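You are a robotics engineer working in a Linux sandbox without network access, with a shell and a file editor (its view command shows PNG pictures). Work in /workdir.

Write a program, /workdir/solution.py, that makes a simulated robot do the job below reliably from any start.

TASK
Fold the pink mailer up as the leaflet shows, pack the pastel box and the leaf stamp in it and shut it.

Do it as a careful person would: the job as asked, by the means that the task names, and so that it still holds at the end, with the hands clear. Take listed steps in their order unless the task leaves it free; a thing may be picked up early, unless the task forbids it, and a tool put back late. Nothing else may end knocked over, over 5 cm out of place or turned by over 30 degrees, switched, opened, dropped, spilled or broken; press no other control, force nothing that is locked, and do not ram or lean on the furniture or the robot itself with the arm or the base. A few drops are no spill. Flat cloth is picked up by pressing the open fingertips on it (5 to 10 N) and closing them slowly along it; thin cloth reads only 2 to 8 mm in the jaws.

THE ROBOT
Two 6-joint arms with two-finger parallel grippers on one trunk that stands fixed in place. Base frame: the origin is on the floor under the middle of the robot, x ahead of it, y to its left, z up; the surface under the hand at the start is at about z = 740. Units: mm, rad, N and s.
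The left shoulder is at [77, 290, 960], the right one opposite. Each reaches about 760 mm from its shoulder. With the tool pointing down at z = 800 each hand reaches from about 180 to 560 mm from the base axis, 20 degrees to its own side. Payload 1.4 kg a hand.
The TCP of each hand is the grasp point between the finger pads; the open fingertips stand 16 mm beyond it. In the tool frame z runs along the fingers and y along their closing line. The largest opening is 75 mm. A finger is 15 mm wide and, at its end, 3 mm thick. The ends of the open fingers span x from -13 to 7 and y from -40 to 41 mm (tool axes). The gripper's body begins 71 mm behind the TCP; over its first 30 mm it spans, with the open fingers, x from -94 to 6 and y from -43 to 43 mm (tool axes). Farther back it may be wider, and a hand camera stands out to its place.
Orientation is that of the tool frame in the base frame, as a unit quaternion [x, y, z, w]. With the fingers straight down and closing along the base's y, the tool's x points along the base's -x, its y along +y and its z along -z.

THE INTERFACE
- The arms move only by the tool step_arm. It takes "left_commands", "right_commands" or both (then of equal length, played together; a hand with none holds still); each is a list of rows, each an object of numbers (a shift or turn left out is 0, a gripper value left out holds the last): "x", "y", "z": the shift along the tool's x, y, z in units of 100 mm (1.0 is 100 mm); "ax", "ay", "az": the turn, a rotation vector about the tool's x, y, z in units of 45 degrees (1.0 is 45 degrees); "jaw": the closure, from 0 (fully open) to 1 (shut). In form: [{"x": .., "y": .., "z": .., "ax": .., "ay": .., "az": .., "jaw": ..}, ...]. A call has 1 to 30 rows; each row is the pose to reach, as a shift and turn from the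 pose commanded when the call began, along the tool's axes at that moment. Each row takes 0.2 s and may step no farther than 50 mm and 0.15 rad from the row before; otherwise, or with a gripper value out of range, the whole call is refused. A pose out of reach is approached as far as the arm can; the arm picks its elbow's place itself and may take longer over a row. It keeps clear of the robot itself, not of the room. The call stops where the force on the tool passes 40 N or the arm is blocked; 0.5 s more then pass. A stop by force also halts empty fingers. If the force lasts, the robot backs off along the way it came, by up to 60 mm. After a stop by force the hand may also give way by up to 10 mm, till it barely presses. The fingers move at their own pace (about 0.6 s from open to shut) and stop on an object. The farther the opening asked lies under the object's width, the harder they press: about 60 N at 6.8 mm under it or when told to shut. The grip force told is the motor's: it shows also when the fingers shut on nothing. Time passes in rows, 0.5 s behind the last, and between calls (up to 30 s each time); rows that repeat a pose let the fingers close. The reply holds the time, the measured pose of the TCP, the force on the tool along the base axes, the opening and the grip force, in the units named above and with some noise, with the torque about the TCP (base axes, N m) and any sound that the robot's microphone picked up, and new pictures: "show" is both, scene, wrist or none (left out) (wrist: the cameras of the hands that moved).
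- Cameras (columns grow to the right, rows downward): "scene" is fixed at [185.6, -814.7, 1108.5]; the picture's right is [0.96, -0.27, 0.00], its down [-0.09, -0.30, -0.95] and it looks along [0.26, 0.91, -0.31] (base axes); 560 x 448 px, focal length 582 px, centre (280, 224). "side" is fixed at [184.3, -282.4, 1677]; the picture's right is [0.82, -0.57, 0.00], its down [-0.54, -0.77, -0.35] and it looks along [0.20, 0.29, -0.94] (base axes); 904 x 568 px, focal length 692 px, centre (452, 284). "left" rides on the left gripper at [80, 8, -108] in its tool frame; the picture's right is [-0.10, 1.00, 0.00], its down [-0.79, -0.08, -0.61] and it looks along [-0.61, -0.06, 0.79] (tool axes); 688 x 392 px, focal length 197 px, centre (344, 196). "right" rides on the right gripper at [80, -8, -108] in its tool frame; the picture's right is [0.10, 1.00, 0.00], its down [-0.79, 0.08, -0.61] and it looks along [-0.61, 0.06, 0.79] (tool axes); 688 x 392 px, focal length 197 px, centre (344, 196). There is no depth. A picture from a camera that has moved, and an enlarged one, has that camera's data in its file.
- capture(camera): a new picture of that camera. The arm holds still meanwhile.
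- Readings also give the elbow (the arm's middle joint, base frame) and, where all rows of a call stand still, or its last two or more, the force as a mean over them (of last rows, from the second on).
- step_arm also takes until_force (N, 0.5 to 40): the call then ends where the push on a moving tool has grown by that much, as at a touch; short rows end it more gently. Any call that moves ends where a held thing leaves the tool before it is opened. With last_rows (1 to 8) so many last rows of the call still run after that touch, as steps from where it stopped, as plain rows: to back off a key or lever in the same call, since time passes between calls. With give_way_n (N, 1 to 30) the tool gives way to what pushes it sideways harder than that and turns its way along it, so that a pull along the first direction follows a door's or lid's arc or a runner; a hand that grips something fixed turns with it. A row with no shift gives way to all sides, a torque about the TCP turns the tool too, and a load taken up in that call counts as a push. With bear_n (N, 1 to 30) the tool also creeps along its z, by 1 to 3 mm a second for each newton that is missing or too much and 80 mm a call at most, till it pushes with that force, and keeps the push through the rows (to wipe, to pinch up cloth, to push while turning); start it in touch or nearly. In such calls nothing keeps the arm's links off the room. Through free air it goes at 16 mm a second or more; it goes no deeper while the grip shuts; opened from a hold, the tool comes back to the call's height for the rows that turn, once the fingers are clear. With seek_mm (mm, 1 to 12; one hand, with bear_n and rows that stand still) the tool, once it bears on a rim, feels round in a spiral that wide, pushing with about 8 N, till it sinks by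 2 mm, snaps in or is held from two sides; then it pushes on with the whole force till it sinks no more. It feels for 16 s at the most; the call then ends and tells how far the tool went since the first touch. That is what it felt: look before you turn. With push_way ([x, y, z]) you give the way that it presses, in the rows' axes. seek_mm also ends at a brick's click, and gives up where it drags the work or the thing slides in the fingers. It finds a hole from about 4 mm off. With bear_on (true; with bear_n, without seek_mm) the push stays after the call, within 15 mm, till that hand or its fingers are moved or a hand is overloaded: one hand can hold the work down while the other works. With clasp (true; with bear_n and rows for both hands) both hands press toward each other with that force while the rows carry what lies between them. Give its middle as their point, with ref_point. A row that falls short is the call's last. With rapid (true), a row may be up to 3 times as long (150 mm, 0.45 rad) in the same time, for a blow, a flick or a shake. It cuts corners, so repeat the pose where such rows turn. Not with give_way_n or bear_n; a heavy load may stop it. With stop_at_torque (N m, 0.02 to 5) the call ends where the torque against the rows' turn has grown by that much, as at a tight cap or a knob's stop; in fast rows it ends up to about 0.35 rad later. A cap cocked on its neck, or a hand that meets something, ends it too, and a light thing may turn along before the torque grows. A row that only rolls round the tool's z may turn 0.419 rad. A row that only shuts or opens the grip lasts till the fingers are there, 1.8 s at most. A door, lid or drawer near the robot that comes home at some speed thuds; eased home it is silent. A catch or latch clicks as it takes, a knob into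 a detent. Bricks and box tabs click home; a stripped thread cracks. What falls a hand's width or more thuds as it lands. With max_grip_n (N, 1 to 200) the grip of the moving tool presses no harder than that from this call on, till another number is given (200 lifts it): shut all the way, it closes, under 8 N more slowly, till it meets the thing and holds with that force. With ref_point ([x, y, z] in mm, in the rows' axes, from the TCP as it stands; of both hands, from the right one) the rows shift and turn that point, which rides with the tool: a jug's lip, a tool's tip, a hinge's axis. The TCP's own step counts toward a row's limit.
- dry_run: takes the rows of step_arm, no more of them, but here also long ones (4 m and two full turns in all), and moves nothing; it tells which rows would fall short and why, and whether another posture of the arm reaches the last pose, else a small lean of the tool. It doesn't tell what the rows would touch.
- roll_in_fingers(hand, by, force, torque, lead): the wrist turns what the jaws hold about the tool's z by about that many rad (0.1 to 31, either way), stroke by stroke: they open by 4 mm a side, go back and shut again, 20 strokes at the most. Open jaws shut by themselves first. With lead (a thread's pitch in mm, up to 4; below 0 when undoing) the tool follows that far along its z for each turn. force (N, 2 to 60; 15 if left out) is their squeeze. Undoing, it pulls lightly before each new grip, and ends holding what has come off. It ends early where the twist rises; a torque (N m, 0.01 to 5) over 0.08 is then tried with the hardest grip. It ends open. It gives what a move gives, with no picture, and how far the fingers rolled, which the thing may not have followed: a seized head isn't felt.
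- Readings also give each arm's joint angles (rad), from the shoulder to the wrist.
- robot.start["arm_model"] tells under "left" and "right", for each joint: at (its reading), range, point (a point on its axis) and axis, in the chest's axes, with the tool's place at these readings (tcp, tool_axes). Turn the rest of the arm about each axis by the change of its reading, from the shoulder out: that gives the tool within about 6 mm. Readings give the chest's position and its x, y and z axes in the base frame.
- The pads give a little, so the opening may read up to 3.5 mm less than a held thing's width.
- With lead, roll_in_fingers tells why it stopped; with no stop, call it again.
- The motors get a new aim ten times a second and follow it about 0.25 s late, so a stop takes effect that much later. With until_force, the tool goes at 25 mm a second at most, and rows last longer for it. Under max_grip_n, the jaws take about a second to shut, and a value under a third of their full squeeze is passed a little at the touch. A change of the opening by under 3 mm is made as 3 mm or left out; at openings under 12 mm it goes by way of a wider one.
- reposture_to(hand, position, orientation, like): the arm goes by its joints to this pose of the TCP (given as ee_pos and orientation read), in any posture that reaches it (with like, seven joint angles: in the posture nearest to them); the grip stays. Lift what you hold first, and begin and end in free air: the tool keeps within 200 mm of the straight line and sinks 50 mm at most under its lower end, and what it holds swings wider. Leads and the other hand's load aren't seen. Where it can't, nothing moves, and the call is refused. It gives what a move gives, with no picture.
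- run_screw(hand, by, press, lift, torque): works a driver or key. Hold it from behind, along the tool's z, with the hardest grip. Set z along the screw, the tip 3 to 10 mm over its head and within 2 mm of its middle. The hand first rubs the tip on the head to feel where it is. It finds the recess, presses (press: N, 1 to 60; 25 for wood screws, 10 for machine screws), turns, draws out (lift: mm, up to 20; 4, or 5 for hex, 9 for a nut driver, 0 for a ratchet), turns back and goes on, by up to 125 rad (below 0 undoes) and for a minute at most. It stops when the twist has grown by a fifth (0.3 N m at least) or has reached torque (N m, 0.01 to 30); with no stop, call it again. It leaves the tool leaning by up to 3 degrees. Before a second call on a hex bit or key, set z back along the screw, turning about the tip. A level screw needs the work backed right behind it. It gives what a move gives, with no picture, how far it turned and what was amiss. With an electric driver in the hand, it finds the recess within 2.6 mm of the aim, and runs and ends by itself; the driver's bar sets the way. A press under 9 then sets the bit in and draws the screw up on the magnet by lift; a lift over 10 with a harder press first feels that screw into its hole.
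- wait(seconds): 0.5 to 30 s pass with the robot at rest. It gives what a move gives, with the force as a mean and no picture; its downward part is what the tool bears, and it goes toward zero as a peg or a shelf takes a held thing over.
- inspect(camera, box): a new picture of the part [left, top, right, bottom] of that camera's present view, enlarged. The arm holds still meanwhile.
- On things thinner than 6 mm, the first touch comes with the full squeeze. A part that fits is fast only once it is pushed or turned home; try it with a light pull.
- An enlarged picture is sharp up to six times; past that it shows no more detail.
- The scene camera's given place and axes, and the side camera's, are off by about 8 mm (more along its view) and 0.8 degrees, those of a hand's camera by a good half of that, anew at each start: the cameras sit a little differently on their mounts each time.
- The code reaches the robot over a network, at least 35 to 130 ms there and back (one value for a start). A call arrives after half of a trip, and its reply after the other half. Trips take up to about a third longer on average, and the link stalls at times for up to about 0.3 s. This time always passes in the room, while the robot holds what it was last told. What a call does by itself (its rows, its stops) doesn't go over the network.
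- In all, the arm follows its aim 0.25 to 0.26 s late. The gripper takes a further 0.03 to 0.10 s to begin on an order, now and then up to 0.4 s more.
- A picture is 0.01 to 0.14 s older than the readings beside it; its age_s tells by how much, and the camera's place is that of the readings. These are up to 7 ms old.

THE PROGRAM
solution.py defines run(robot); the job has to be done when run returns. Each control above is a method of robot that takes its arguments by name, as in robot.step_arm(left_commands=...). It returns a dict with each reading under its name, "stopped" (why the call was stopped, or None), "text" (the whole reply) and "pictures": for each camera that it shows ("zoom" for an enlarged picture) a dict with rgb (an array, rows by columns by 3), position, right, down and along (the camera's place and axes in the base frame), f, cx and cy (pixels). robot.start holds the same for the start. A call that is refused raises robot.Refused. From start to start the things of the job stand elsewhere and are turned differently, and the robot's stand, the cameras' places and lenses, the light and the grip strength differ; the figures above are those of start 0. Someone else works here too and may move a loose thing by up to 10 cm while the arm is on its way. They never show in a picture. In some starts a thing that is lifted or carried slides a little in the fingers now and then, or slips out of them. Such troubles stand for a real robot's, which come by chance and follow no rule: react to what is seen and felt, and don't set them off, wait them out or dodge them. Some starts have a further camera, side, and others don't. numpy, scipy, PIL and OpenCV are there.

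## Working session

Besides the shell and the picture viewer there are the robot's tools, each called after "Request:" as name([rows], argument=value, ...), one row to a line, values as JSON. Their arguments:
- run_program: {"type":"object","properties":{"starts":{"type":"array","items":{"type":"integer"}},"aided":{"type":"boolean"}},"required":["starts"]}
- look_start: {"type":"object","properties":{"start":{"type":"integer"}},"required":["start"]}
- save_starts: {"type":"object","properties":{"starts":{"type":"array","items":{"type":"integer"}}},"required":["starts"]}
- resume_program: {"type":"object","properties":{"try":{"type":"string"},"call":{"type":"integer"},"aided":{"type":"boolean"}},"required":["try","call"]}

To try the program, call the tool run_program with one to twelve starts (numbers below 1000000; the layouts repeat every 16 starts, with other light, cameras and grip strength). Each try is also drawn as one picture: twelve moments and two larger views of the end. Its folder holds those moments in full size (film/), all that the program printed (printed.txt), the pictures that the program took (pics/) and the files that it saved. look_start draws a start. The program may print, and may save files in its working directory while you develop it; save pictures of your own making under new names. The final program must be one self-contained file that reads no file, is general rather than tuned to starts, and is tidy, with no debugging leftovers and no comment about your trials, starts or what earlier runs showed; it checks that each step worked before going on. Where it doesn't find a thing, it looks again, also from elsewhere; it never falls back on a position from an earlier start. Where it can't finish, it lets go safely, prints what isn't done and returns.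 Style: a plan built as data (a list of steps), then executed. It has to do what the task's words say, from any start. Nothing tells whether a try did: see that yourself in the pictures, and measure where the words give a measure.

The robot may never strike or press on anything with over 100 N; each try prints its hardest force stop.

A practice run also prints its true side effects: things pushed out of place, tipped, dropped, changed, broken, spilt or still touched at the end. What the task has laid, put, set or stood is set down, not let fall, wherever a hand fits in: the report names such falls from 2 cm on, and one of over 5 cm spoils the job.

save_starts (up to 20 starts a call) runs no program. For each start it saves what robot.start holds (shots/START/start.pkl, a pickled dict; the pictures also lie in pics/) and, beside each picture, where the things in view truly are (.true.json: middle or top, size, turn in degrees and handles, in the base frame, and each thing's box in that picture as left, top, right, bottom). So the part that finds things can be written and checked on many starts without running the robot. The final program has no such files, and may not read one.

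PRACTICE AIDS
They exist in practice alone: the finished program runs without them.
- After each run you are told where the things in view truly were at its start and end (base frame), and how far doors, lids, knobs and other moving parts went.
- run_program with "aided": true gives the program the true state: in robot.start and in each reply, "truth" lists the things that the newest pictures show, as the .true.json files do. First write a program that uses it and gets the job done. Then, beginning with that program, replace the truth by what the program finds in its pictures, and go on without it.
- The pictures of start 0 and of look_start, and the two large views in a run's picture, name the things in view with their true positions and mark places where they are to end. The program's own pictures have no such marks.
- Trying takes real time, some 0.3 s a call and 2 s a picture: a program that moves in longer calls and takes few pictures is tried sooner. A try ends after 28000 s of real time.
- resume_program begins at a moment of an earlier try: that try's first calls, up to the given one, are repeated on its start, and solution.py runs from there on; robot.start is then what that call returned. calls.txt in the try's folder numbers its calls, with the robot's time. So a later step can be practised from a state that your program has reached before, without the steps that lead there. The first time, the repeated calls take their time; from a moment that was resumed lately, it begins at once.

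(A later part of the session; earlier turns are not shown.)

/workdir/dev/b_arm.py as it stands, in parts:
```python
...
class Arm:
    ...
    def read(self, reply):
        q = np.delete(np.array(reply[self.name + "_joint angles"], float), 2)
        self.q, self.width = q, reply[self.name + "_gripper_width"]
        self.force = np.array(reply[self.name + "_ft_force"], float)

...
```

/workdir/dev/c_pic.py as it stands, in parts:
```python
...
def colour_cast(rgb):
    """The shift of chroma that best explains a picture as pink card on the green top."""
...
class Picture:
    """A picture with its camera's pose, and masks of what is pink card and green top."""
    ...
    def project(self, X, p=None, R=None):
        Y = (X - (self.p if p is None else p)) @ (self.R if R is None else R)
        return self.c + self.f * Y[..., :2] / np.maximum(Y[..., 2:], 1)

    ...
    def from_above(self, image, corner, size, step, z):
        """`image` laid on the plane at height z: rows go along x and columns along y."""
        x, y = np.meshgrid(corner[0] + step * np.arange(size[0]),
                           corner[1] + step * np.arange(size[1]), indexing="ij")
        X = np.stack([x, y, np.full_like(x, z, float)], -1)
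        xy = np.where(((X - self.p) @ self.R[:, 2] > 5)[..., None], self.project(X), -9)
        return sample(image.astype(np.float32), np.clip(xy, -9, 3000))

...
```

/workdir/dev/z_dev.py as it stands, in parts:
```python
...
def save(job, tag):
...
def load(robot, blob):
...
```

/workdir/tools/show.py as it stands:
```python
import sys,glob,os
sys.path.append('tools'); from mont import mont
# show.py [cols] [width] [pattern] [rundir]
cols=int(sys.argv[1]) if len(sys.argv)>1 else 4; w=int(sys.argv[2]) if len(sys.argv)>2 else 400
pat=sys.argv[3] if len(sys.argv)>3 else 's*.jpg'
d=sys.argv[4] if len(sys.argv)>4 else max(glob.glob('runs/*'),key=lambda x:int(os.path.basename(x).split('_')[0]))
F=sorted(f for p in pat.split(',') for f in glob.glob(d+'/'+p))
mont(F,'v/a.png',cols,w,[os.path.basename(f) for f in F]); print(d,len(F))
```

```bash
cd /workdir; ./lg; python3 tools/show.py 3 520
```

```text
[242] holdW M394,-28,-8 t0 B=89 F=89 L=-1 lfe=89 lt=91.1 rbe=89 rfe=89 ri=85.3 ro=90 rt=95.0 | R -52,-43,42 m -1,1,0 f 0,-1,1 w26.2 
[243] grip M396,-28,-8 t0 rt=94.0 | R -52,-45,40 m 0,-1,-2 f 0,-1,-5 w2.6 
[244] left wing lbe=89 li=88.3 lo=90 | L 78,109,102 m -1,-1,1 f 0,0,0 
[245] fold M395,-26,-7 t2 F=91 lw=51 | L 19,104,100 m 1,-1,1 f -2,-1,0 
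[246] fold M396,-27,-8 t0 F=90 lw=128 | L 20,57,106 m 0,-2,3 f 1,-1,0 
[247] fold B=88 L=-5 T=-1 lw=172 | L 47,40,108 m 4,-1,5 f 2,0,0 
[248] left wing M396,-28,-8 t0 B=88 F=90 L=-5 T=-1 li=88.3 lo=90 lt=91.0 lw=172 rbe=89 ri=85.4 ro=90 rt=93.9
[249] ret B=89 L=-2 lw=97 | L 17,162,134 m 2,-1,1 f -1,1,0 
[250] let | R -49,-190,122 m 1,0,2 f 0,0,-1 w25.6 
[252] holdW | L -56,45,38 m -5,1,-4 f 0,1,2 w26.9 
[253] grip | L -55,45,36 m -4,1,-6 f 0,1,-5 w2.6 
[254] right wing | R 77,-109,101 m -2,0,0 f 0,0,0 
[255] fold M393,-28,-9 t1 B=91 F=91 L=5 rw=50 | R 19,-105,99 m 1,0,1 f -1,2,0 
[256] fold L=-1 rw=127 | R 21,-59,107 m 2,0,3 f 1,2,-1 
[257] fold M395,-27,-8 t0 B=88 L=-4 rw=170 | R 46,-42,104 m 3,-1,1 f 1,0,0 
[258] right wing M395,-27,-8 t0 B=88 F=90 L=-4 T=-1 li=88.4 lo=90 lt=90.9 lw=97 ri=85.4 ro=90 rt=93.9 rw=170
[259] ret B=89 L=-2 rw=95 | R 17,-162,134 m 1,1,1 f -1,-1,0 
[260] tuck | R 57,-9,188 m 0,1,2 f 0,0,1 w43.8 
[261] grip | R 57,-9,184 m -1,1,-2 f 0,-1,1 w2.2 
[262] T35 B=86 L=-8 T=16 | R 76,-10,181 m -16,0,5 f 4,2,-3 w2.2 
[263] T70 B=85 L=-32 T=60 | R 111,-10,162 m -4,0,8 f 3,3,-4 w2.2 
[264] T105 L=-51 T=100 | R 125,-9,135 m 2,1,7 f 2,1,-2 w2.2 
[265] T140 L=-55 T=135 | R 122,-10,121 m 1,0,11 f 1,1,-2 w2.2 
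[266] tuck M395,-27,-7 t0 B=85 F=90 L=-55 T=135 li=88.4 lo=90 lt=90.9 lw=96 ri=85.4 ro=90 rt=93.9 rw=95
[268] unw B=90 L=-16 T=74 | R 60,-11,171 m 1,-1,1 f -2,-1,2 w2.2 
[270] let L=-24 | R -40,-160,199 m 0,0,-1 f 0,0,0 w36.2 
[271] let | L -50,189,121 m 0,-1,1 f 0,0,1 w26.6 
[272] pre M395,-27,-8 t0 B=90 F=90 L=-24 T=74 li=88.4 lo=90 lt=90.9 lw=96 ri=85.4 ro=90 rt=93.9 rw=95
[273] holdT lo=90 | L 8,89,62 m -4,3,-5 f 0,0,-16 
[275] over | R 100,34,122 m 0,0,-1 f 0,0,0 w73.3 
[276] L15 L=17 | R 29,35,133 m -2,0,-4 f -1,0,0 w73.3 
[277] L47 L=40 | R 1,33,121 m 9,-1,0 f -3,0,-2 w73.6 
[278] L47 M395,-27,-8 t0 B=91 F=90 L=40 T=74 li=88.5 lo=90 lt=90.8 lw=96 ri=85.5 ro=90 rt=93.9 rw=95
[279] pinch L=48 | R -10,35,117 m -4,0,-1 f -1,0,-2 w47.4 
[280] T122 T=123 | R -1,32,115 m 3,-3,0 f 3,0,-2 w28.8 
[281] T122 M395,-27,-8 t0 B=91 F=90 L=47 T=123 li=88.5 lo=90 lt=90.8 lw=96 ri=85.6 ro=90 rt=93.7 rw=95
[282] L72 L=60 T=126 ri=85.9 rt=93.4 | R -8,31,98 m 14,-3,11 f 1,0,-3 w33.0 
[283] L72 M395,-28,-8 t0 B=91 F=90 L=60 T=126 li=88.5 lo=90 lt=90.8 lw=96 ri=85.9 ro=90 rt=93.4 rw=95
[284] L90 F=89 L=91 T=88 | R -22,33,61 m 2,-2,-3 f -1,0,-5 w55.4 
[285] off | R -39,-151,131 m 1,-1,0 f 0,0,1 w55.4 
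[288] end M395,-29,-8 t0 B=91 F=89 L=91 T=88 li=88.6 lo=90 lt=90.7 lw=96 ri=85.9 ro=90 rt=93.4 rw=95
runs/063_start3
runs/063_start3 8
```

View /workdir/v/a.png

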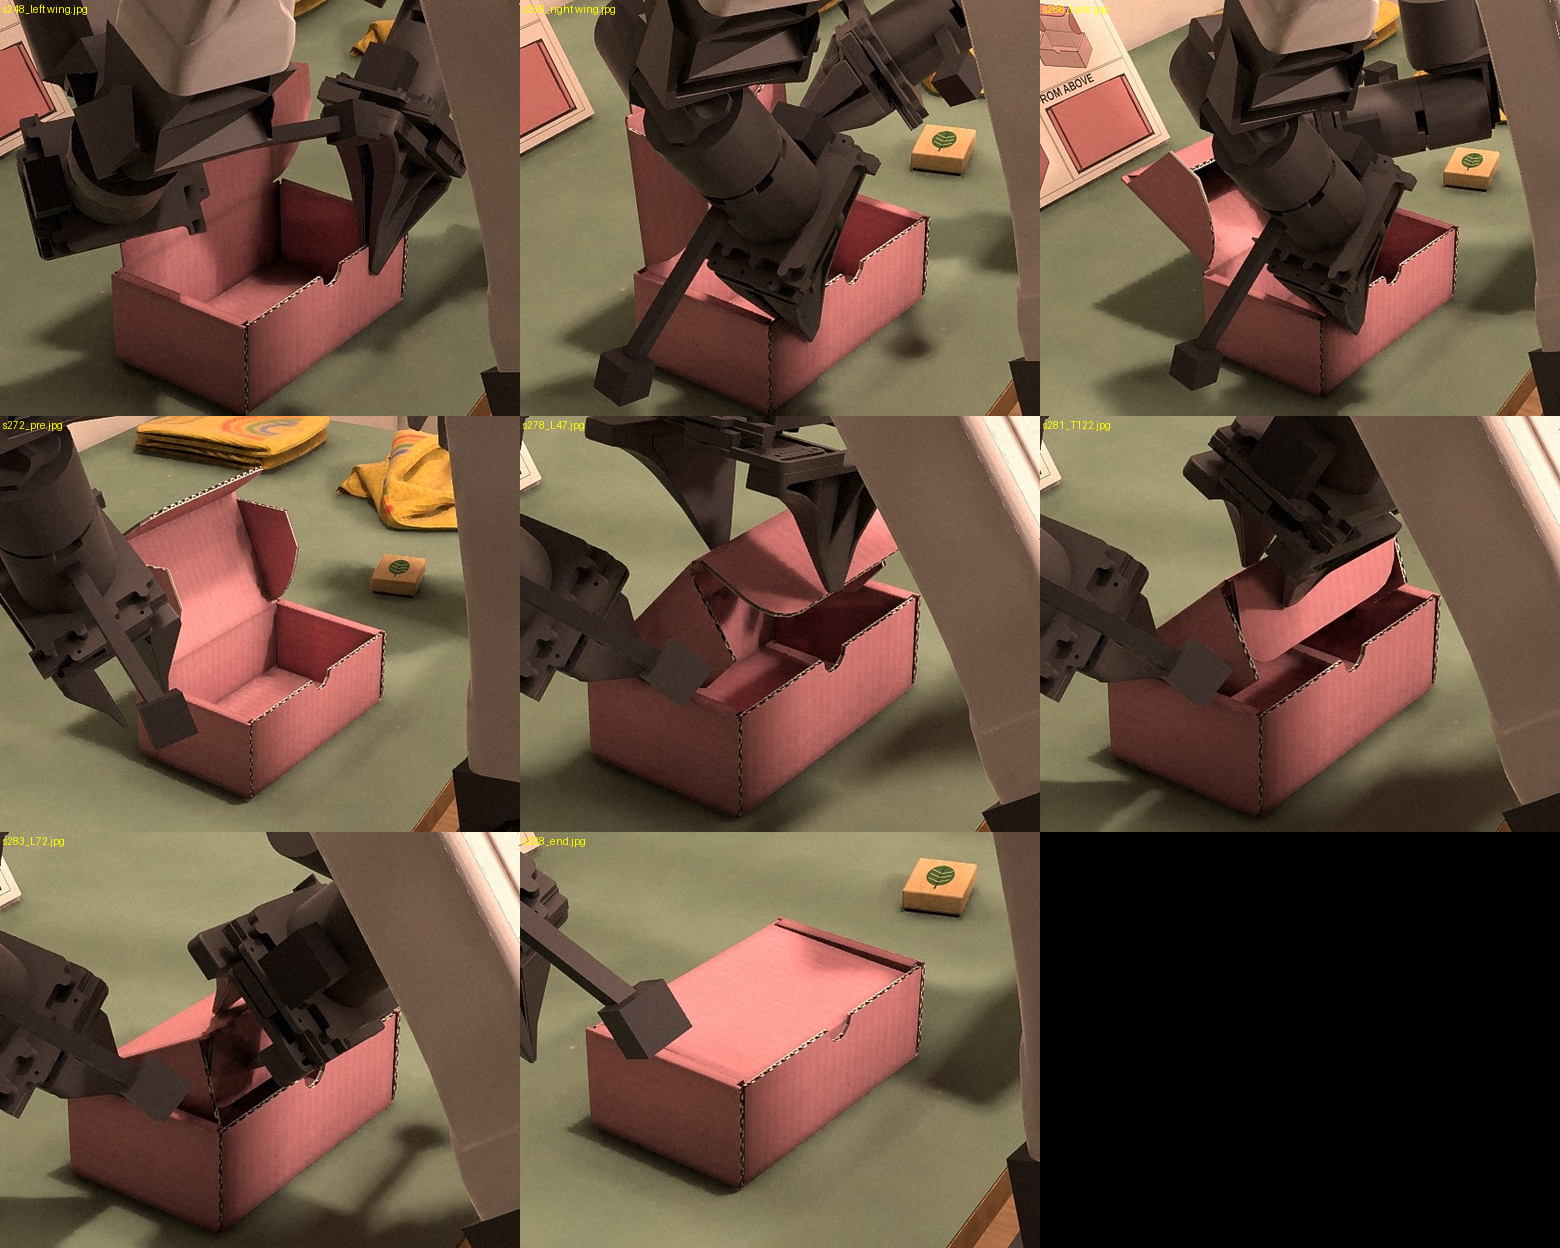

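```bash
cd /workdir
cat tools/lib.py; ls shots/0 shots/0/pics; python3 - <<'E'
import json,glob,numpy as np
for s in range(16):
    T={}
    for f in glob.glob(f'shots/{s}/pics/*.true.json'):
        d=json.load(open(f))
        for t in (d if isinstance(d,list) else d.get('things',d)): T[t['name']]=t
    m=T['pink mailer']; th=np.radians(m['yaw']+90); A=np.array([[np.cos(th),np.sin(th)],[-np.sin(th),np.cos(th)]])
    out=[f"{s}: M{m['centre'][:2]} th{m['yaw']+90:.0f}"]
    for n in T:
        if not n.startswith('pink mailer'):
            out.append(f"{n[:6]} xy{T[n]['centre'][:2]} uv{np.round(A@(np.array(T[n]['centre'][:2])-m['centre'][:2]))} yaw{T[n]['yaw']:.0f}")
    print(*out, 'side' if glob.glob(f'shots/{s}/pics/*side.png') else '')
E
```

```text
import glob
exec(''.join(open(f).read() for f in sorted(glob.glob('/workdir/dev/[a-y]_*.py'))))
np.set_printoptions(precision=2, suppress=True, linewidth=200)
shots/0:
pics
start.pkl

shots/0/pics:
000_left.json
000_left.png
000_left.true.json
000_right.json
000_right.png
000_right.true.json
000_scene.json
000_scene.png
000_scene.true.json
000_side.json
000_side.png
000_side.true.json
0: M[389.0, -2.0] th20 pastel xy[403.0, 214.0] uv[ 87. 198.] yaw124 leaf s xy[378.0, -318.0] uv[-118. -293.] yaw-18 side
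1: M[324.0, -104.0] th-22 pastel xy[292.0, 233.0] uv[-156.  300.] yaw-56 leaf s xy[366.0, -348.0] uv[ 130. -210.] yaw-19 side
2: M[435.0, -46.0] th25 pastel xy[500.0, 301.0] uv[206. 287.] yaw-116 leaf s xy[542.0, -297.0] uv[  -9. -273.] yaw-4 side
3: M[375.0, -65.0] th-5 pastel xy[371.0, 290.0] uv[-35. 353.] yaw-29 leaf s xy[412.0, -328.0] uv[  60. -259.] yaw-77 side
4: M[253.0, -47.0] th-23 pastel xy[300.0, 261.0] uv[-77. 302.] yaw-157 leaf s xy[315.0, -364.0] uv[ 181. -268.] yaw52 sideTraceback (most recent call last):
  File "<stdin>", line 11, in <module>
KeyError: 'yaw'
```

```bash
cd /workdir; cat > tools/starts.py <<'E'
import json,glob,pickle,numpy as np
def truth(s):
    T={}
    for f in glob.glob(f'/workdir/shots/{s}/pics/*.true.json'):
        d=json.load(open(f))
        for t in (d if isinstance(d,list) else d.get('things',d)):
            if 'yaw' in t or t['name'] not in T: T[t['name']]=t
    return T
def start(s): return pickle.load(open(f'/workdir/shots/{s}/start.pkl','rb'))
LAY=[(389,-2,20),(324,-104,-22),(435,-46,25),(375,-65,-5),(253,-47,-23),(475,0,36),(271,-161,-39),(358,-120,-27),(404,-44,-5),(373,29,-20),(381,-99,19),(477,-16,32),(442,13,30),(480,21,-37),(316,75,-11),(387,-31,21)]
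E
python3 - <<'E'
import sys; sys.path.append('tools')
from starts import *
exec(open('tools/lib.py').read())
from PIL import Image, ImageDraw
tiles=[]
for s in range(16):
    T=truth(s); x,y,th=LAY[s]; A=rz(th*DEG)[:2,:2].T
    out=[f"{s}: {LAY[s]}"]
    for n in ('pastel box','leaf stamp'):
        t=T.get(n)
        out.append(f"{n[:6]} xy{t['centre'][:2]} uv{np.round(A@(np.array(t['centre'][:2])-(x,y)))} yaw{t.get('yaw')}" if t else 'none')
    S=start(s); print(*out,list(S['pictures']), np.round(S['pictures']['scene']['position']))
    im=np.zeros((300,400,3)); 
    for c in ('right','left','scene','side'):
        if c not in S['pictures']: continue
        P=Picture(S['pictures'][c],colour_cast(S['pictures'][c]['rgb']),c)
        a=P.from_above(P.rgb,(0,-700),(300,400),3.5,740)
        ok=(a.max(-1)>0)&((P.from_above(P.green|P.pink,(0,-700),(300,400),3.5,740)>.5)|(im.max(-1)==0)|(c=='side'))
        if c=='side': ok&=(a.max(-1)>60)|(im.max(-1)==0)
        im[ok]=a[ok]
    I=Image.fromarray(np.uint8(im[::-1,::-1][40:])); D=ImageDraw.Draw(I); D.text((3,3),str(s),fill='yellow'); D.line([(0,260-150/3.5),(400,260-150/3.5)],fill='red')
    tiles.append(np.array(I))
Image.fromarray(np.vstack([np.hstack(tiles[i:i+4]) for i in range(0,16,4)])).save('v/a.png')
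print(T['pastel box'])
E
```

```text
0: (389, -2, 20) pastel xy[403.0, 214.0] uv[ 87. 198.] yaw124.0 leaf s xy[378.0, -318.0] uv[-118. -293.] yaw-18.0 ['scene', 'right', 'left', 'side'] [ 186. -815. 1108.]
1: (324, -104, -22) pastel xy[292.0, 233.0] uv[-156.  300.] yaw-56.0 leaf s xy[366.0, -348.0] uv[ 130. -210.] yaw-19.0 ['scene', 'right', 'left', 'side'] [ 184. -837. 1185.]
2: (435, -46, 25) pastel xy[500.0, 301.0] uv[206. 287.] yaw-116.0 leaf s xy[542.0, -297.0] uv[  -9. -273.] yaw-4.0 ['scene', 'right', 'left', 'side'] [ 322. -724. 1250.]
3: (375, -65, -5) pastel xy[371.0, 290.0] uv[-35. 353.] yaw-29.0 leaf s xy[412.0, -328.0] uv[  60. -259.] yaw-77.0 ['scene', 'right', 'left', 'side'] [   2.  691. 1236.]
4: (253, -47, -23) pastel xy[300.0, 261.0] uv[-77. 302.] yaw-157.0 leaf s xy[315.0, -364.0] uv[ 181. -268.] yaw52.0 ['scene', 'right', 'left', 'side'] [ 610.  722. 1154.]
5: (475, 0, 36) pastel xy[535.0, 397.0] uv[282. 286.] yaw-69.0 leaf s xy[515.0, -195.0] uv[ -82. -181.] yaw-39.0 ['scene', 'right', 'left', 'side'] [ 406. -893. 1279.]
6: (271, -161, -39) pastel xy[322.0, 187.0] uv[-179.  303.] yaw-80.0 leaf s xy[374.0, -430.0] uv[ 249. -144.] yaw-163.0 ['scene', 'right', 'left', 'side'] [ -41. -853. 1067.]
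7: (358, -120, -27) pastel xy[412.0, 232.0] uv[-112.  338.] yaw66.0 leaf s xy[380.0, -402.0] uv[ 148. -241.] yaw-27.0 ['scene', 'right', 'left', 'side'] [  60.  678. 1114.]
8: (404, -44, -5) pastel xy[470.0, 231.0] uv[ 42. 280.] yaw173.0 leaf s xy[451.0, -342.0] uv[  73. -293.] yaw173.0 ['scene', 'right', 'left', 'side'] [   99. -1142.  1097.]
9: (373, 29, -20) pastel xy[479.0, 321.0] uv[ -0. 311.] yaw-139.0 leaf s xy[497.0, -303.0] uv[ 230. -270.] yaw50.0 ['scene', 'right', 'left', 'side'] [ 196. -754. 1164.]
10: (381, -99, 19) pastel xy[464.0, 224.0] uv[184. 278.] yaw102.0 leaf s xy[415.0, -385.0] uv[ -61. -281.] yaw61.0 ['scene', 'right', 'left', 'side'] [ 678. -965. 1190.]
11: (477, -16, 32) pastel xy[500.0, 221.0] uv[145. 189.] yaw154.0 leaf s xy[511.0, -395.0] uv[-172. -339.] yaw-20.0 ['scene', 'right', 'left', 'side'] [ 544. -953. 1118.]
12: (442, 13, 30) pastel xy[514.0, 311.0] uv[211. 222.] yaw-84.0 leaf s xy[540.0, -353.0] uv[ -98. -366.] yaw123.0 ['scene', 'right', 'left', 'side'] [   73. -1272.  1192.]
13: (480, 21, -37) pastel xy[537.0, 380.0] uv[-171.  321.] yaw-165.0 leaf s xy[479.0, -209.0] uv[ 138. -184.] yaw-104.0 ['scene', 'right', 'left', 'side'] [-151. 1062. 1152.]
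14: (316, 75, -11) pastel xy[353.0, 379.0] uv[-22. 305.] yaw86.0 leaf s xy[362.0, -282.0] uv[ 113. -342.] yaw-84.0 ['scene', 'right', 'left', 'side'] [  -12. -1001.  1352.]
15: (387, -31, 21) pastel xy[442.0, 305.0] uv[172. 294.] yaw-114.0 leaf s xy[400.0, -322.0] uv[ -92. -276.] yaw-44.0 ['scene', 'right', 'left', 'side'] [  34.  732. 1064.]
{'name': 'pastel box', 'centre': [442.0, 305.0, 749.0], 'size': [96.0, 52.0, 18.0], 'yaw': -114.0, 'tilt': 0, 'foot_top_z': [740.0, 758.0], 'box': [436, 151, 491, 184]}
```

View /workdir/v/a.png

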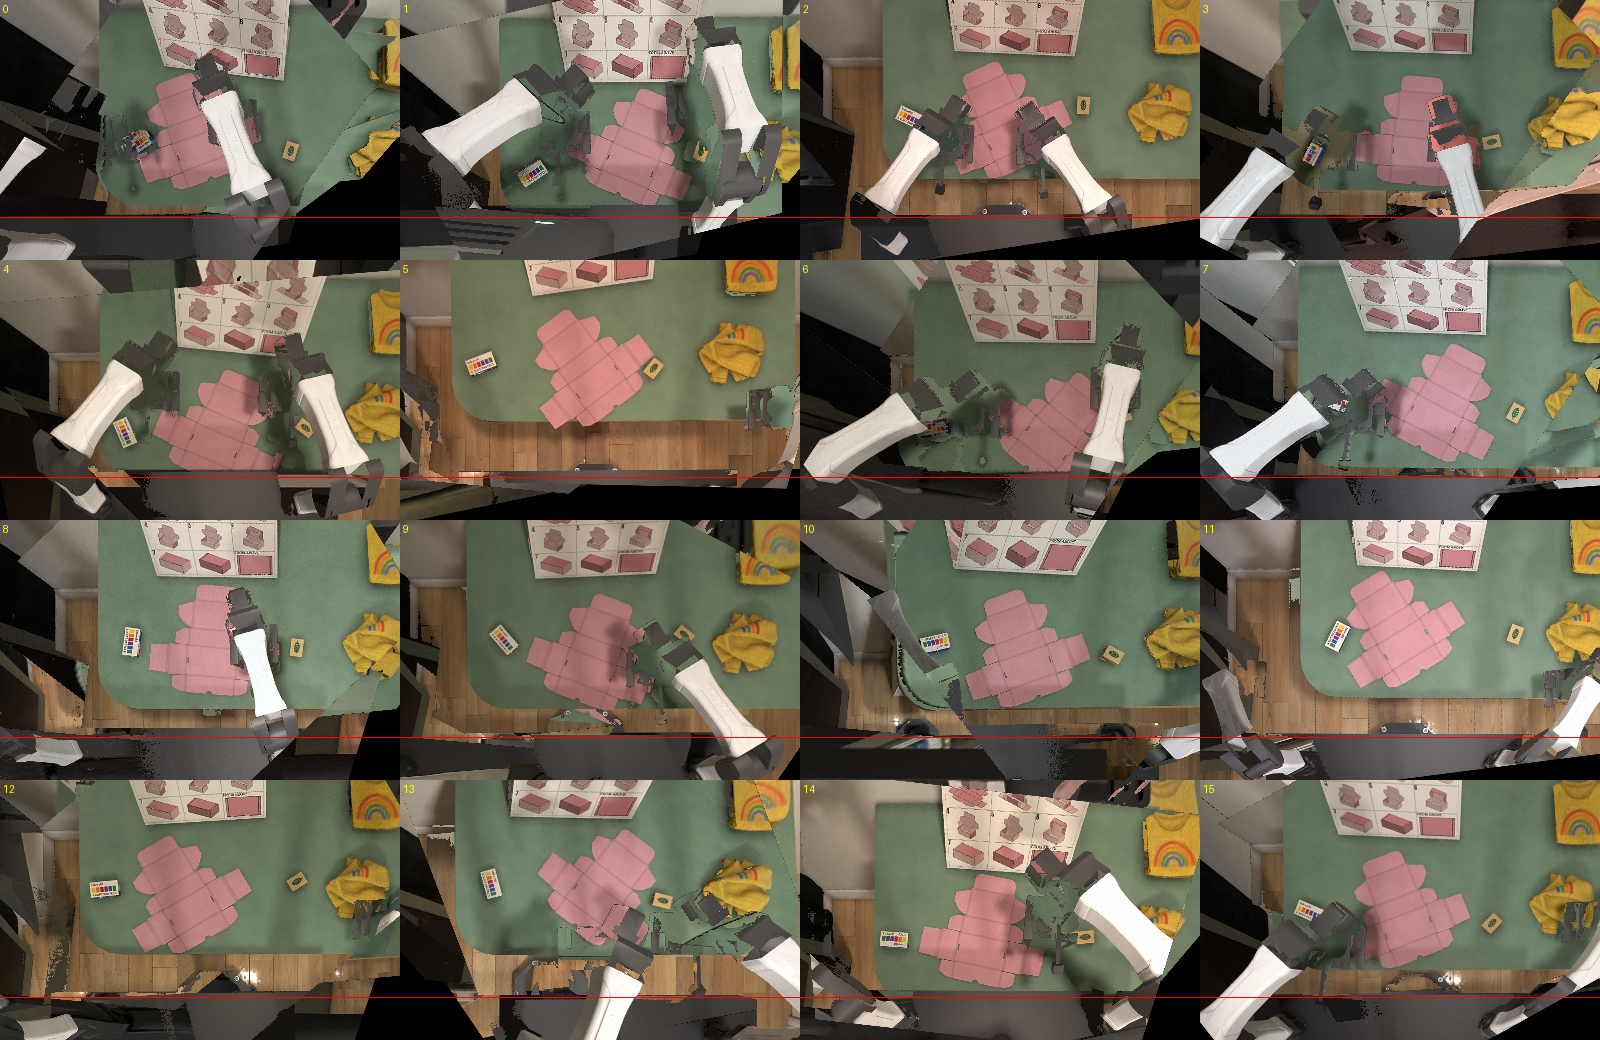

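```bash
cd /workdir; cat ex/17.py; grep -l std ex/*.py; cat runs/034_start3/log.txt | cut -c1-150 | head -60; sed -n '/^def experiment/,$p' runs/034_start3/solution.py | grep -v RESUME
```

```text
def experiment(job):
    g=job.rig; at=job.at; T=job.turned; W=lambda *v: way(job,*v); h='right'; v=-40; arm=job.arms[h]
    job.pose=job.pose+vec(-2,1,0)
    g.move({'left':[Aim(push=np.zeros(3)),Aim(at(20,80,80)),job.rest_pose('left')]})
    pin=at(-45,v,3)
    g.move({h:[Aim(at(-45,v,70),T(90,0,0),75,finger=-1),Aim(pin+UP*6)]})
    for k in range(5):
        step(job,'down',{h:[Aim(pin,T(90,3,0)),Aim(push=-UP*10)]},speed=6)
        step(job,'shut',{h:Aim(gap=69,shut=True)},hold=6,max_grip_n=7); job.note(flocal(job,h,-1))
        step(job,'lean',{h:[Aim(push=-UP*16),Aim(pin,T(90,-20,0),arm.width)]},speed=6,max_grip_n=12); job.note(flocal(job,h,-1))
        if arm.width>10: step(job,'lean',{h:Aim(pin,T(90,-42,0),arm.width)},speed=6); job.note(flocal(job,h,-1))
        else: step(job,'lean',{h:Aim(pin,T(90,-35,0),arm.width)},speed=6,max_grip_n=40); job.note(flocal(job,h,-1))
        w=arm.width
        step(job,'open',{h:[Aim(gap=75,shut=False),Aim(push=np.zeros(3)),Aim(pin+UP*4+W(3,0,0),T(90,0,0),75)]},speed=8,max_grip_n=200)
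        save(job,f'c{k}')
        if w<10: break
    r=g.call('wait',seconds=10); job.note('wait',truth_line(r))
    save(job,'up')
ex/21.py
[121] drag M386,-25,743 -1 t1 B=0.5 F=80.9 lfe=-1.0 rfe=-1.0 | L [-48.4  84.4  28.3] miss [-0.8 -0.8 -0.9] f [0.  0.2 0.1] w 2.2 
[122] open M386,-25,742 -1 t0 F=80.9 lfe=-1.0 rfe=-1.0 | L [-67.4  43.6 100.2] miss [ 0.  -1.4 -0. ] f [ 0.3  0.  -0.2] w 40.3 
[123] [383.8 -23.3  -0.7]
[129] down M386,-25,742 -1 t0 F=80.9 rfe=-1.0 | R [  44.8 -102.3    1.8] miss [ 0.6 -2.2 -1. ] f [-0.4  0.3 -9.1] w 70.7 
[131] shut M387,-25,742 0 t0 F=80.9 rfe=-1.0 | R [  47.7 -102.3    1.7] miss [ 2.1 -2.3 -0.8] f [-0.7  0.2 -9.1] w 63.0 
[132] press M387,-25,742 0 t0 F=80.9 rfe=-1.0 | R [  48.6 -102.3   -0.4] miss [ 1.6 -2.4 -2.8] f [ -0.7  -0.  -17.9] w 60.2 
[133] a15 M387,-25,742 0 t0 F=80.8 rfe=-1.0 | R [  51.2 -104.1    0.5] miss [-4.  -4.2 -5. ] f [ -0.6  -0.2 -17.9] w 42.6 
[134] lean M387,-25,742 0 t0 F=80.8 rfe=-1.0 | L [-98.5 352.2 263.8] R [  72.1 -104.2    4.6]
[136] open M390,-26,742 0 t0 F=80.7 rfe=-1.0 | R [  50.1 -102.     6.3] miss [ 6.  -2.1  0.9] f [-0.5  0.6  0.5] w 70.4 
[137] down M390,-26,742 0 t0 F=80.7 rfe=-1.0 | R [  44.8 -101.8    5.9] miss [ 0.2 -1.5  3.1] f [  0.    0.5 -10.5] w 70.1 
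[139] shut M391,-26,741 0 t0 F=80.7 rfe=-1.0 | R [  66.9 -100.4    1.4] miss [10.8 -0.3  0.8] f [-1.6 -0.1 -7.6] w 41.6 
[140] press M390,-26,742 0 t0 F=80.7 rfe=-1.0 | R [  70.3 -101.     0. ] miss [12.2 -1.  -0.4] f [ -1.9  -0.2 -17.2] w 37.8 
[141] a25 M392,-28,742 1 t0 F=80.7 rfe=-1.0 | R [  70.  -103.5    0.6] miss [ -4.3  -3.5 -13.8] f [-4.2 -2.3 -8.8] w 0.0 
[142] lean M392,-28,742 1 t0 F=80.7 rfe=-1.0 | L [-96.  355.1 264.4] R [  70.  -103.5    0.6]
[144] open M388,-25,742 -1 t0 F=80.6 rfe=-0.9 | R [  49.3 -102.9    5.7] miss [ 5.3 -3.1  0.2] f [-0.6  0.6  0.8] w 70.1 
[145] down M388,-25,742 -1 t0 F=80.6 rfe=-0.9 | R [  46.5 -101.1    6.1] miss [ 1.8 -0.7  3.4] f [  0.    0.6 -10.7] w 69.8 
[147] shut M389,-25,742 -1 t0 F=80.6 rfe=-0.9 | R [  65.6 -101.2    0.5] miss [10.4 -1.2 -0.3] f [-1.7 -0.  -8.1] w 43.5 
[148] press M389,-25,742 -1 t0 F=80.6 rfe=-0.9 | R [  68.5 -101.4   -0.3] miss [12.2 -1.4 -0.9] f [ -2.   -0.1 -17.5] w 41.3 
[149] TEXT stops so far: 1 / stopped in row 15 (right hand): the arm was blocked (hand on something outside); the commanded pose is now the measured o
Traceback (most recent call last):
  File "solution.py", line 822, in run
    try: experiment(job)
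         ~~~~~~~~~~^^^^^
  File "solution.py", line 895, in experiment
    step(job,f'a{a}',{h:Aim(pin,R,w)},speed=4)
    ~~~~^^^^^^^^^^^^^^^^^^^^^^^^^^^^^^^^^^^^^^
  File "solution.py", line 826, in step
    r=job.rig.move(moves,speed=speed,**k)
  File "solution.py", line 294, in move
    return self.play({n: r + r[-1:] * hold for n, r in rows.items()}, **options)
           ~~~~~~~~~^^^^^^^^^^^^^^^^^^^^^^^^^^^^^^^^^^^^^^^^^^^^^^^^^^^^^^^^^^^^
  File "solution.py", line 321, in play
    raise Trouble(reply["stopped"] or "a pose is out of reach")
<run_path>.Trouble: stopped in row 15 (right hand): the arm was blocked (hand on something outside); the commanded pose is now the measured one

def experiment(job):
    g=job.rig; Z=np.zeros(3); b=job.box
    def grip(b,r=28,v=45): return Aim(b.at(-51.6-r,v,1.5,'front'),b.turned(-90,90-b.folds['front'],0))
    goal=vec(385,-20,0)
    step(job,'drag',{'left':grip(Mailer(goal,b.folds))},speed=10)
    b=sync(job)
    step(job,'open',{'left':[Aim(gap=40,shut=False),Aim(),grip(b,100)]},speed=20,max_grip_n=200)
    job.rest('left'); b=sync(job); job.note(b.pose)
    save(job,'std')
    h='right'; arm=job.arms[h]; v=-100
    for cyc,angles in enumerate([(15,25,32),(25,35,45),(40,48)]):
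        b=sync(job); a0=b.folds['back']
        pin=b.at(44,v,3)
        def lean(a):
            e=vec(7.6+58.5*math.cos(a*DEG),58.5*math.sin(a*DEG)-2)
            return b.turned(-90,math.degrees(math.atan2(e[1],e[0])),0),np.linalg.norm(e)
        R,w=lean(a0-(1.5 if cyc==0 else 5)); fin=-np.sign(R[:,1]@b.way(1,0,0))
        if cyc==0:
            g.move({h:[Aim(pin+UP*70,R,w+5,finger=fin),Aim(pin+UP*8)]}); g.settle(h)
        step(job,'down',{h:[Aim(pin,R,w+5),Aim(push=-UP*10)]},speed=4); zoom(job,'down',h,(230,110,460,240))
        step(job,'shut',{h:Aim(gap=w,shut=True)},hold=5,max_grip_n=8)
        step(job,'press',{h:Aim(push=-UP*20)},max_grip_n=11)
        for a in angles:
            R,w=lean(a); job.box=b.folded({'back':a})
            step(job,f'a{a}',{h:Aim(pin,R,w)},speed=4)
            if arm.width<w-10: break
        snap(job,'lean',half=200)
        g.call('wait',seconds=8)
        step(job,'open',{h:[Aim(gap=w+5,shut=False),Aim(),Aim(push=Z),Aim(pin+UP*3)]},hold=2,max_grip_n=200)
        save(job,f'n{cyc}')
```

```bash
cd /workdir; cat ex/13.py; for d in runs/0{20..33}_*; do n=$(grep -c lean $d/log.txt 2>/dev/null); echo $d $n $(ls $d | grep pkl | tr '\n' ' '); done
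```

```text
def experiment(job):
    g=job.rig
    lever(job,'right',(25,-156.1),(0,-1),59.6,0,(15,25,35,45),grip=8,press=20,tag='ri ')
    job.rest('right')
    lever(job,'left',(25,156.1),(0,1),59.6,0,(45,),grip=5,press=15,tag='li ',speed=6)
    job.rest('left')
    lever(job,'right',(-51.6,-40),(-1,0),61,90,(30,),grip=9,press=22,tag='F ',speed=6)
    job.rest('right')
    snap(job,'end',half=250)
    save(job,'up')
runs/020_start3 0
runs/021_start3 0
runs/022_start3 0
runs/023_start3 0 st_pre_67.pkl
runs/024_start3 0
runs/025_start3 0 carve.pkl
runs/026_start3 0
runs/027_start3 0 st_up_82.pkl
runs/028_start3 2
runs/029_start3 6 st_c0_74.pkl st_c1_79.pkl st_c2_84.pkl st_up_85.pkl
runs/030_start3 1 st_up_99.pkl
runs/031_start3 0 st_hold_87.pkl st_up_97.pkl
runs/032_start3 0 st_up_110.pkl
runs/033_start3 0 st_b105_134.pkl st_grip_120.pkl st_hold_128.pkl st_rod_124.pkl
```

```bash
cd /workdir; cut -c1-170 runs/027_start3/log.txt | tail -12;  cut -c1-150 runs/029_start3/log.txt; head -12 runs/033_start3/log.txt | cut -c1-170; sed -n '/^def experiment/,$p' runs/033_start3/solution.py | grep -v RESUME | head -30; grep -i "fric\|pose\|touch" runs/009_start3/log.txt runs/009_start3/printed.txt | cut -c1-330
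```

```text
[74] back M381,-68,741 0 t0 F=12.3 lbe=1.1 lfe=1.4 lo=0.6 lw=1.3 | L [-0.5 74.9  4.7] R [-79.4 -64.6  10.6] [0.9 0.2 0.7] 60.2 
[75] a90 M381,-68,741 0 t0 F=12.5 lbe=1.1 lfe=1.3 lo=0.6 | L [-0.5 74.9  4.7] R [  2.4 -55.9  49. ] [-3.9 -1.8  0.3] 60.2 
[75] [-27.6 -55.9  46.1]
[76] back M381,-68,741 0 t0 F=12.5 lbe=1.1 lfe=1.3 lo=0.6 lw=1.3 | L [-0.5 74.9  4.7] R [-73.3 -63.7  22.7] [ 1.2 -1.8  2. ] 60.2 
[77] a110 M381,-68,741 0 t0 F=12.5 lbe=1.1 lfe=1.3 lo=0.6 | L [-0.5 74.9  4.7] R [ 25.6 -58.   41. ] [-3.7 -0.4 -0.2] 60.2 
[77] [ -4.4 -58.1  38.5]
[78] back M381,-68,741 0 t0 F=12.5 lbe=1.1 lfe=1.3 lo=0.6 lw=1.3 | L [-0.6 74.7  4.7] R [-67.2 -64.8  31.8] [-0.1 -1.6 -0.1] 60.2 
[79] wait M381,-68,741 0 t0 F=12.5 lbe=1.1 lfe=1.3 lo=0.6 lw=1.3
[80] a110 M381,-68,741 0 t0 F=12.5 lbe=1.1 lfe=1.3 lo=0.6 | L [-0.3 75.6  3.9] R [ 26.4 -57.5  41.4] [-4.1 -1.   0.2] 60.2 
[80] [ -3.6 -57.7  38.8]
[81] wait M381,-68,741 0 t0 F=12.5 lbe=1.1 lfe=1.3 lo=0.6
[82] back M381,-68,741 0 t0 F=12.5 lbe=1.1 lfe=1.3 lo=0.6 lw=1.3 | L [-0.5 75.3  4. ] R [-66.8 -63.9  31.6] [ 2.1 -0.6  2.1] 60.2 
[70] down M373,-64,742 -5 t0 F=10.0 | L [-111.4  384.6  261.8] R [-84.2 -41.1   0.9] [ 2.2 -0.1 13. ] 74.6 
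[71] shut M372,-64,742 -5 t0 F=10.0 | L [-111.4  385.   261.9] R [-83.9 -41.7  -0.1] [-3.7 -0.2 10.6] 60.8 
[71] [-53.5 -41.6   0.9]
[72] lean M372,-64,741 -5 t0 F=33.9 | L [-111.   385.   262.4] R [-81.7 -41.5  12.6] [-3.5 -0.8 16. ] 57.0 
[72] [-55.2 -41.5   2.1]
[73] lean M372,-64,741 -5 t0 F=55.9 | L [-111.   385.   262.4] R [-73.1 -41.   21.9] [-7.3 -1.2 15.2] 56.6 
[73] [-52.5 -41.    2.5]
[74] open M375,-64,742 -4 t0 F=23.7 | L [-111.1  385.5  262.7] R [-78.8 -40.3   6.4] [ 4.2  4.2 -2. ] 74.9 
[75] down M375,-64,742 -4 t0 F=23.7 | L [-111.1  385.5  262.7] R [-83.6 -38.7   1. ] [5.1 2.4 8.1] 74.6 
[76] shut M373,-64,742 -5 t0 F=23.7 | L [-111.4  385.4  262.9] R [-81.3 -39.    0.2] [-1.8 -2.3 10. ] 54.7 
[76] [-54.  -38.8   1.3]
[77] lean M373,-64,741 -5 t0 F=48.5 | L [-111.4  385.4  262.9] R [-77.7 -38.5  11.4] [-4.2 -1.1 16.7] 52.5 
[77] [-53.2 -38.3   1.9]
[78] lean M373,-64,741 -5 t0 F=71.5 | L [-111.4  385.4  262.9] R [-69.3 -38.6  20.2] [-5.2 -0.6 16.1] 50.9 
[78] [-50.7 -38.4   2.8]
[79] open M374,-65,742 -4 t0 F=33.9 | L [-111.4  385.4  262.9] R [-79.7 -39.2   6.8] [ 4.   3.2 -1.6] 74.9 
[80] down M374,-65,742 -4 t0 F=33.9 | L [-111.   385.5  263.4] R [-83.6 -39.3   0.7] [5.  1.6 8.4] 74.6 
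[81] shut M370,-64,741 -4 t0 F=36.3 | L [-111.   385.5  263.4] R [-79.6 -39.8  -0.2] [-3.3 -1.1  9.6] 46.7 
[81] [-56.3 -39.7   0.8]
[82] lean M367,-63,741 -4 t0 F=101.7 | L [-111.   385.5  263.5] R [-60.9 -38.1   2.8] [-2.6 -0.5 11.4] 7.0 
[82] [-57.6 -38.1   1.7]
[83] lean M371,-62,741 -4 t0 F=122.4 | L [-111.   385.5  263.5] R [-51.5 -37.6   1.7] [-9.1 -0.8 15.5] 2.6 
[83] [-50.4 -37.6   1. ]
[84] open M372,-63,742 -4 t0 F=63.5 | L [-111.1  385.5  263.9] R [-78.7 -39.5   7.1] [ 3.8  2.6 -1.8] 74.9 
[85] wait M372,-63,742 -4 t0 F=63.5
[111] [372.8 -62.3  -2.7]
[112] clear M375,-64,742 -3 t0 F=81.4 lfe=-1.0 rfe=-1.0 | L [ 58.7  68.6 129.6] miss [-1.3 -1.4 -0.4] f [ 0.5  0.  -0.8] w 65.9 | R [ -84.8 -120.9  131.1] miss [ 0.2 -0.9
[114] over M375,-64,742 -3 t0 F=81.4 lfe=-1.0 rfe=-1.0 | L [-62.4  44.2  70.5] miss [-0.4 -0.8 -0.2] f [ 0.3  0.  -0.7] w 40.0 
[119] down M375,-64,742 -3 t0 F=81.4 lfe=-1.0 rfe=-1.0 | L [-55.9  45.5  28.9] miss [-0.1  0.5 -0.2] f [ 0.1  0.  -0.5] w 40.0 
[120] shut M375,-64,742 -3 t0 F=81.5 lfe=-1.0 rfe=-1.0 | L [-55.5  46.   27.4] miss [ 0.3  1.  -1.8] f [-0.2  0.   0.3] w 2.2 
[121] tilt M388,-25,742 -1 t0 F=54.3 lfe=-1.0 rfe=-1.0 | L [-56.3  84.7  23.5] miss [-2.3 -0.1 -0.9] f [ 0.9 -0.3  0.2] w 2.2 
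[122] tilt M388,-25,742 -1 t0 F=54.3 lfe=-1.0 rfe=-1.0 | L [-71.4  45.   23.5] R [-102.4 -310.5  259.9]
[123] rod M388,-25,742 -1 t0 F=54.3 lfe=-1.0 rfe=-1.0 | R [124.5 -85.6  38.9] miss [-0.5 -0.6 -1.1] f [-0.3  0.  -0.1] w 0.0 
[124] rod M388,-25,742 -1 t0 F=54.3 lfe=-1.0 rfe=-1.0 | L [-71.4  45.   23.5] R [124.5 -85.6  38.9]
[125] lay M393,-27,744 0 t1 F=66.1 lfe=-1.0 rfe=-1.0 | L [-63.4  42.9  27.7] miss [-0.2 -2.1  0.2] f [ 0.6  0.1 -1. ] w 2.2 
[126] open M393,-27,742 -1 t0 F=66.3 lfe=-1.0 rfe=-1.0 | L [-88.7  44.3  83.8] miss [-0.6 -0.7 -0.5] f [ 0.1 -0.1  0.6] w 40.3 
[127] hold M393,-27,741 -1 t0 F=66.3 lfe=-1.0 rfe=-1.0 | L [ 3.3 13.6  4.7] miss [-6.7  3.6 -0.3] f [  1.5  -0.9 -21.9] w 39.7 
def experiment(job):
    g=job.rig; Z=np.zeros(3)
    job.box=Mailer(job.pose,{'front':81}); b=sync(job); job.note(b.pose)
    step(job,'clear',{'left':[Aim(push=Z),Aim(b.at(60,70,130))],'right':[Aim(b.at(-85,-75,40),push=Z),Aim(b.at(-85,-120,130))]},speed=30)
    job.rest('right'); b=sync(job)
    def grip(b,r=28,v=45): return Aim(b.at(-51.6-r,v,1.5,'front'),b.turned(-90,90-b.folds['front'],0))
    step(job,'over',{'left':[Aim(grip(b,100).p,grip(b).R,40,finger=0),grip(b,70)]},speed=30); g.settle('left')
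    step(job,'down',{'left':grip(b)},speed=12)
    step(job,'shut',{'left':Aim(gap=3,shut=True)},hold=5,max_grip_n=40)
    save(job,'grip')
    goal=vec(392,-20,0)
    step(job,'tilt',{'left':[grip(Mailer(b.pose,b.folds,15)),grip(Mailer(goal,b.folds,28))]},speed=10)
    job.pose=goal; job.box=t=Mailer(goal,b.folds,24); b=Mailer(goal,b.folds)
    snap(job,'tilt',half=220)
    R=b.turned(0,15,65)
    step(job,'rod',{'right':[Aim(b.at(110,-190,120),R,0),Aim(b.at(125,-170,50)),Aim(b.at(125,-85,40))]},speed=25)
    snap(job,'rod',half=220)
    save(job,'rod')
    job.box=b
    step(job,'lay',{'left':grip(Mailer(goal,b.folds,15))},speed=10)
    step(job,'open',{'left':[Aim(gap=40,shut=False),Aim(),grip(Mailer(goal,b.folds,15),90)]},speed=20,max_grip_n=200)
    step(job,'hold',{'left':[Aim(b.at(10,10,90),b.turned(-90,12,-25),40),Aim(b.at(10,10,30)),Aim(b.at(10,10,5)),Aim(push=-UP*20)]},speed=10)
    snap(job,'hold',half=220)
    save(job,'hold')
    def rod(a,r=95,v=-80,off=None):
        off=np.interp(a,[25,60,90],[22,14,7])
        return Aim(b.folded({'back':a}).at(51.6+r,v,-off,'back'),b.turned(0,np.interp(a,[30,90],[15,0]),np.interp(a,[30,90],[65,50])))
    for a in (45,60,75,90,105):
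        job.box=b.folded({'back':a})
        step(job,f'a{a}',{'right':rod(a)},speed=8)
runs/009_start3/log.txt:[22] friction [ 2.1 10.   5.6  6.3  5.9  3.8] [ 0.7 -0.6 -1.3  0.1 -0.1  0.8]
runs/009_start3/log.txt:[41] friction [2.6 7.9 6.1 6.7 4.9 5. ] [-0.4 -0.9 -0.3 -0.9  0.4  0.6]
runs/009_start3/log.txt:[42] pose [373.1 -63.3  -4.5] [0.5 0.4 1.1 1.2 0.5 0.4 0.2 0.2 0.4 0.8 0.4 1.6 0.7 0.4 0.5 0.8 0.7 1. ] [-0.6 -1.2  1.  -0.  -1.2 -1.   0.4  0.5 -5.9  0.3 -0.2 -6.8  4.3 -3.3 -0.2  0.6 -0.1  0.4] [-0.1 -0.6  0.8 -0.6 -0.3  2.3 -0.4 -0.5 -6.3 -0.1 -0.7  1.9  0.2  0.3 -0.3  0.4  0.   0.4]
runs/009_start3/log.txt:[47] touch left [-0.  -0.1  1. ] [-1.1 -0.1  1. ] True
runs/009_start3/log.txt:[52] touch right [ 0.  -0.1  1. ] [0.8 0.8 0.5] True
runs/009_start3/log.txt:[53] pose [372.8 -63.2  -4.5] [0.6 0.9 0.7 1.8 1.  0.9 0.4 1.  1.  1.4 0.6 1.1 1.5 0.6 1.3 0.8 1.4 1.6 0.7 0.7] [-0.5 -1.5  1.5 -0.5 -1.3 -0.7  0.5  1.5 -1.2  0.4  0.  -6.7  5.2 -0.5 -0.2  0.6  0.1  0.4] [ 0.  -0.8  1.3 -1.1 -0.4  2.8 -0.5 -1.5 -1.3 -0.2 -0.6  1.8 -1.1  3.3 -0.3  0.5 -0.3  0.3]
```

```bash
cd /workdir; ls runs/009_start3/pics | head -8; python3 - <<'E'
import sys; sys.path.append('tools')
from starts import *
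exec(open('tools/lib.py').read())
from PIL import Image
tiles=[]
for s in range(16):
    T=truth(s); S=start(s)
    for n in ('pastel box','leaf stamp'):
        c='left' if n[0]=='p' else 'right'
        P=Picture(S['pictures'][c],colour_cast(S['pictures'][c]['rgb']),c)
        x,y=np.clip(P.project(np.array(T[n]['centre'])),50,[688-50,392-50]).astype(int)
        a=P.rgb[y-50:y+50,x-50:x+50]; m=np.zeros_like(a); m[P.green[y-50:y+50,x-50:x+50]]=(0,160,0); m[P.pink[y-50:y+50,x-50:x+50]]=(255,120,160)
        tiles.append(cv2.resize(np.hstack([a,m]),None,fx=1.3,fy=1.3))
Image.fromarray(np.vstack([np.hstack(tiles[i:i+6]) for i in range(0,30,6)])).save('v/a.png')
E
```

```text
000_left.json
000_left.png
000_right.json
000_right.png
000_scene.json
000_scene.png
000_side.json
000_side.png
```

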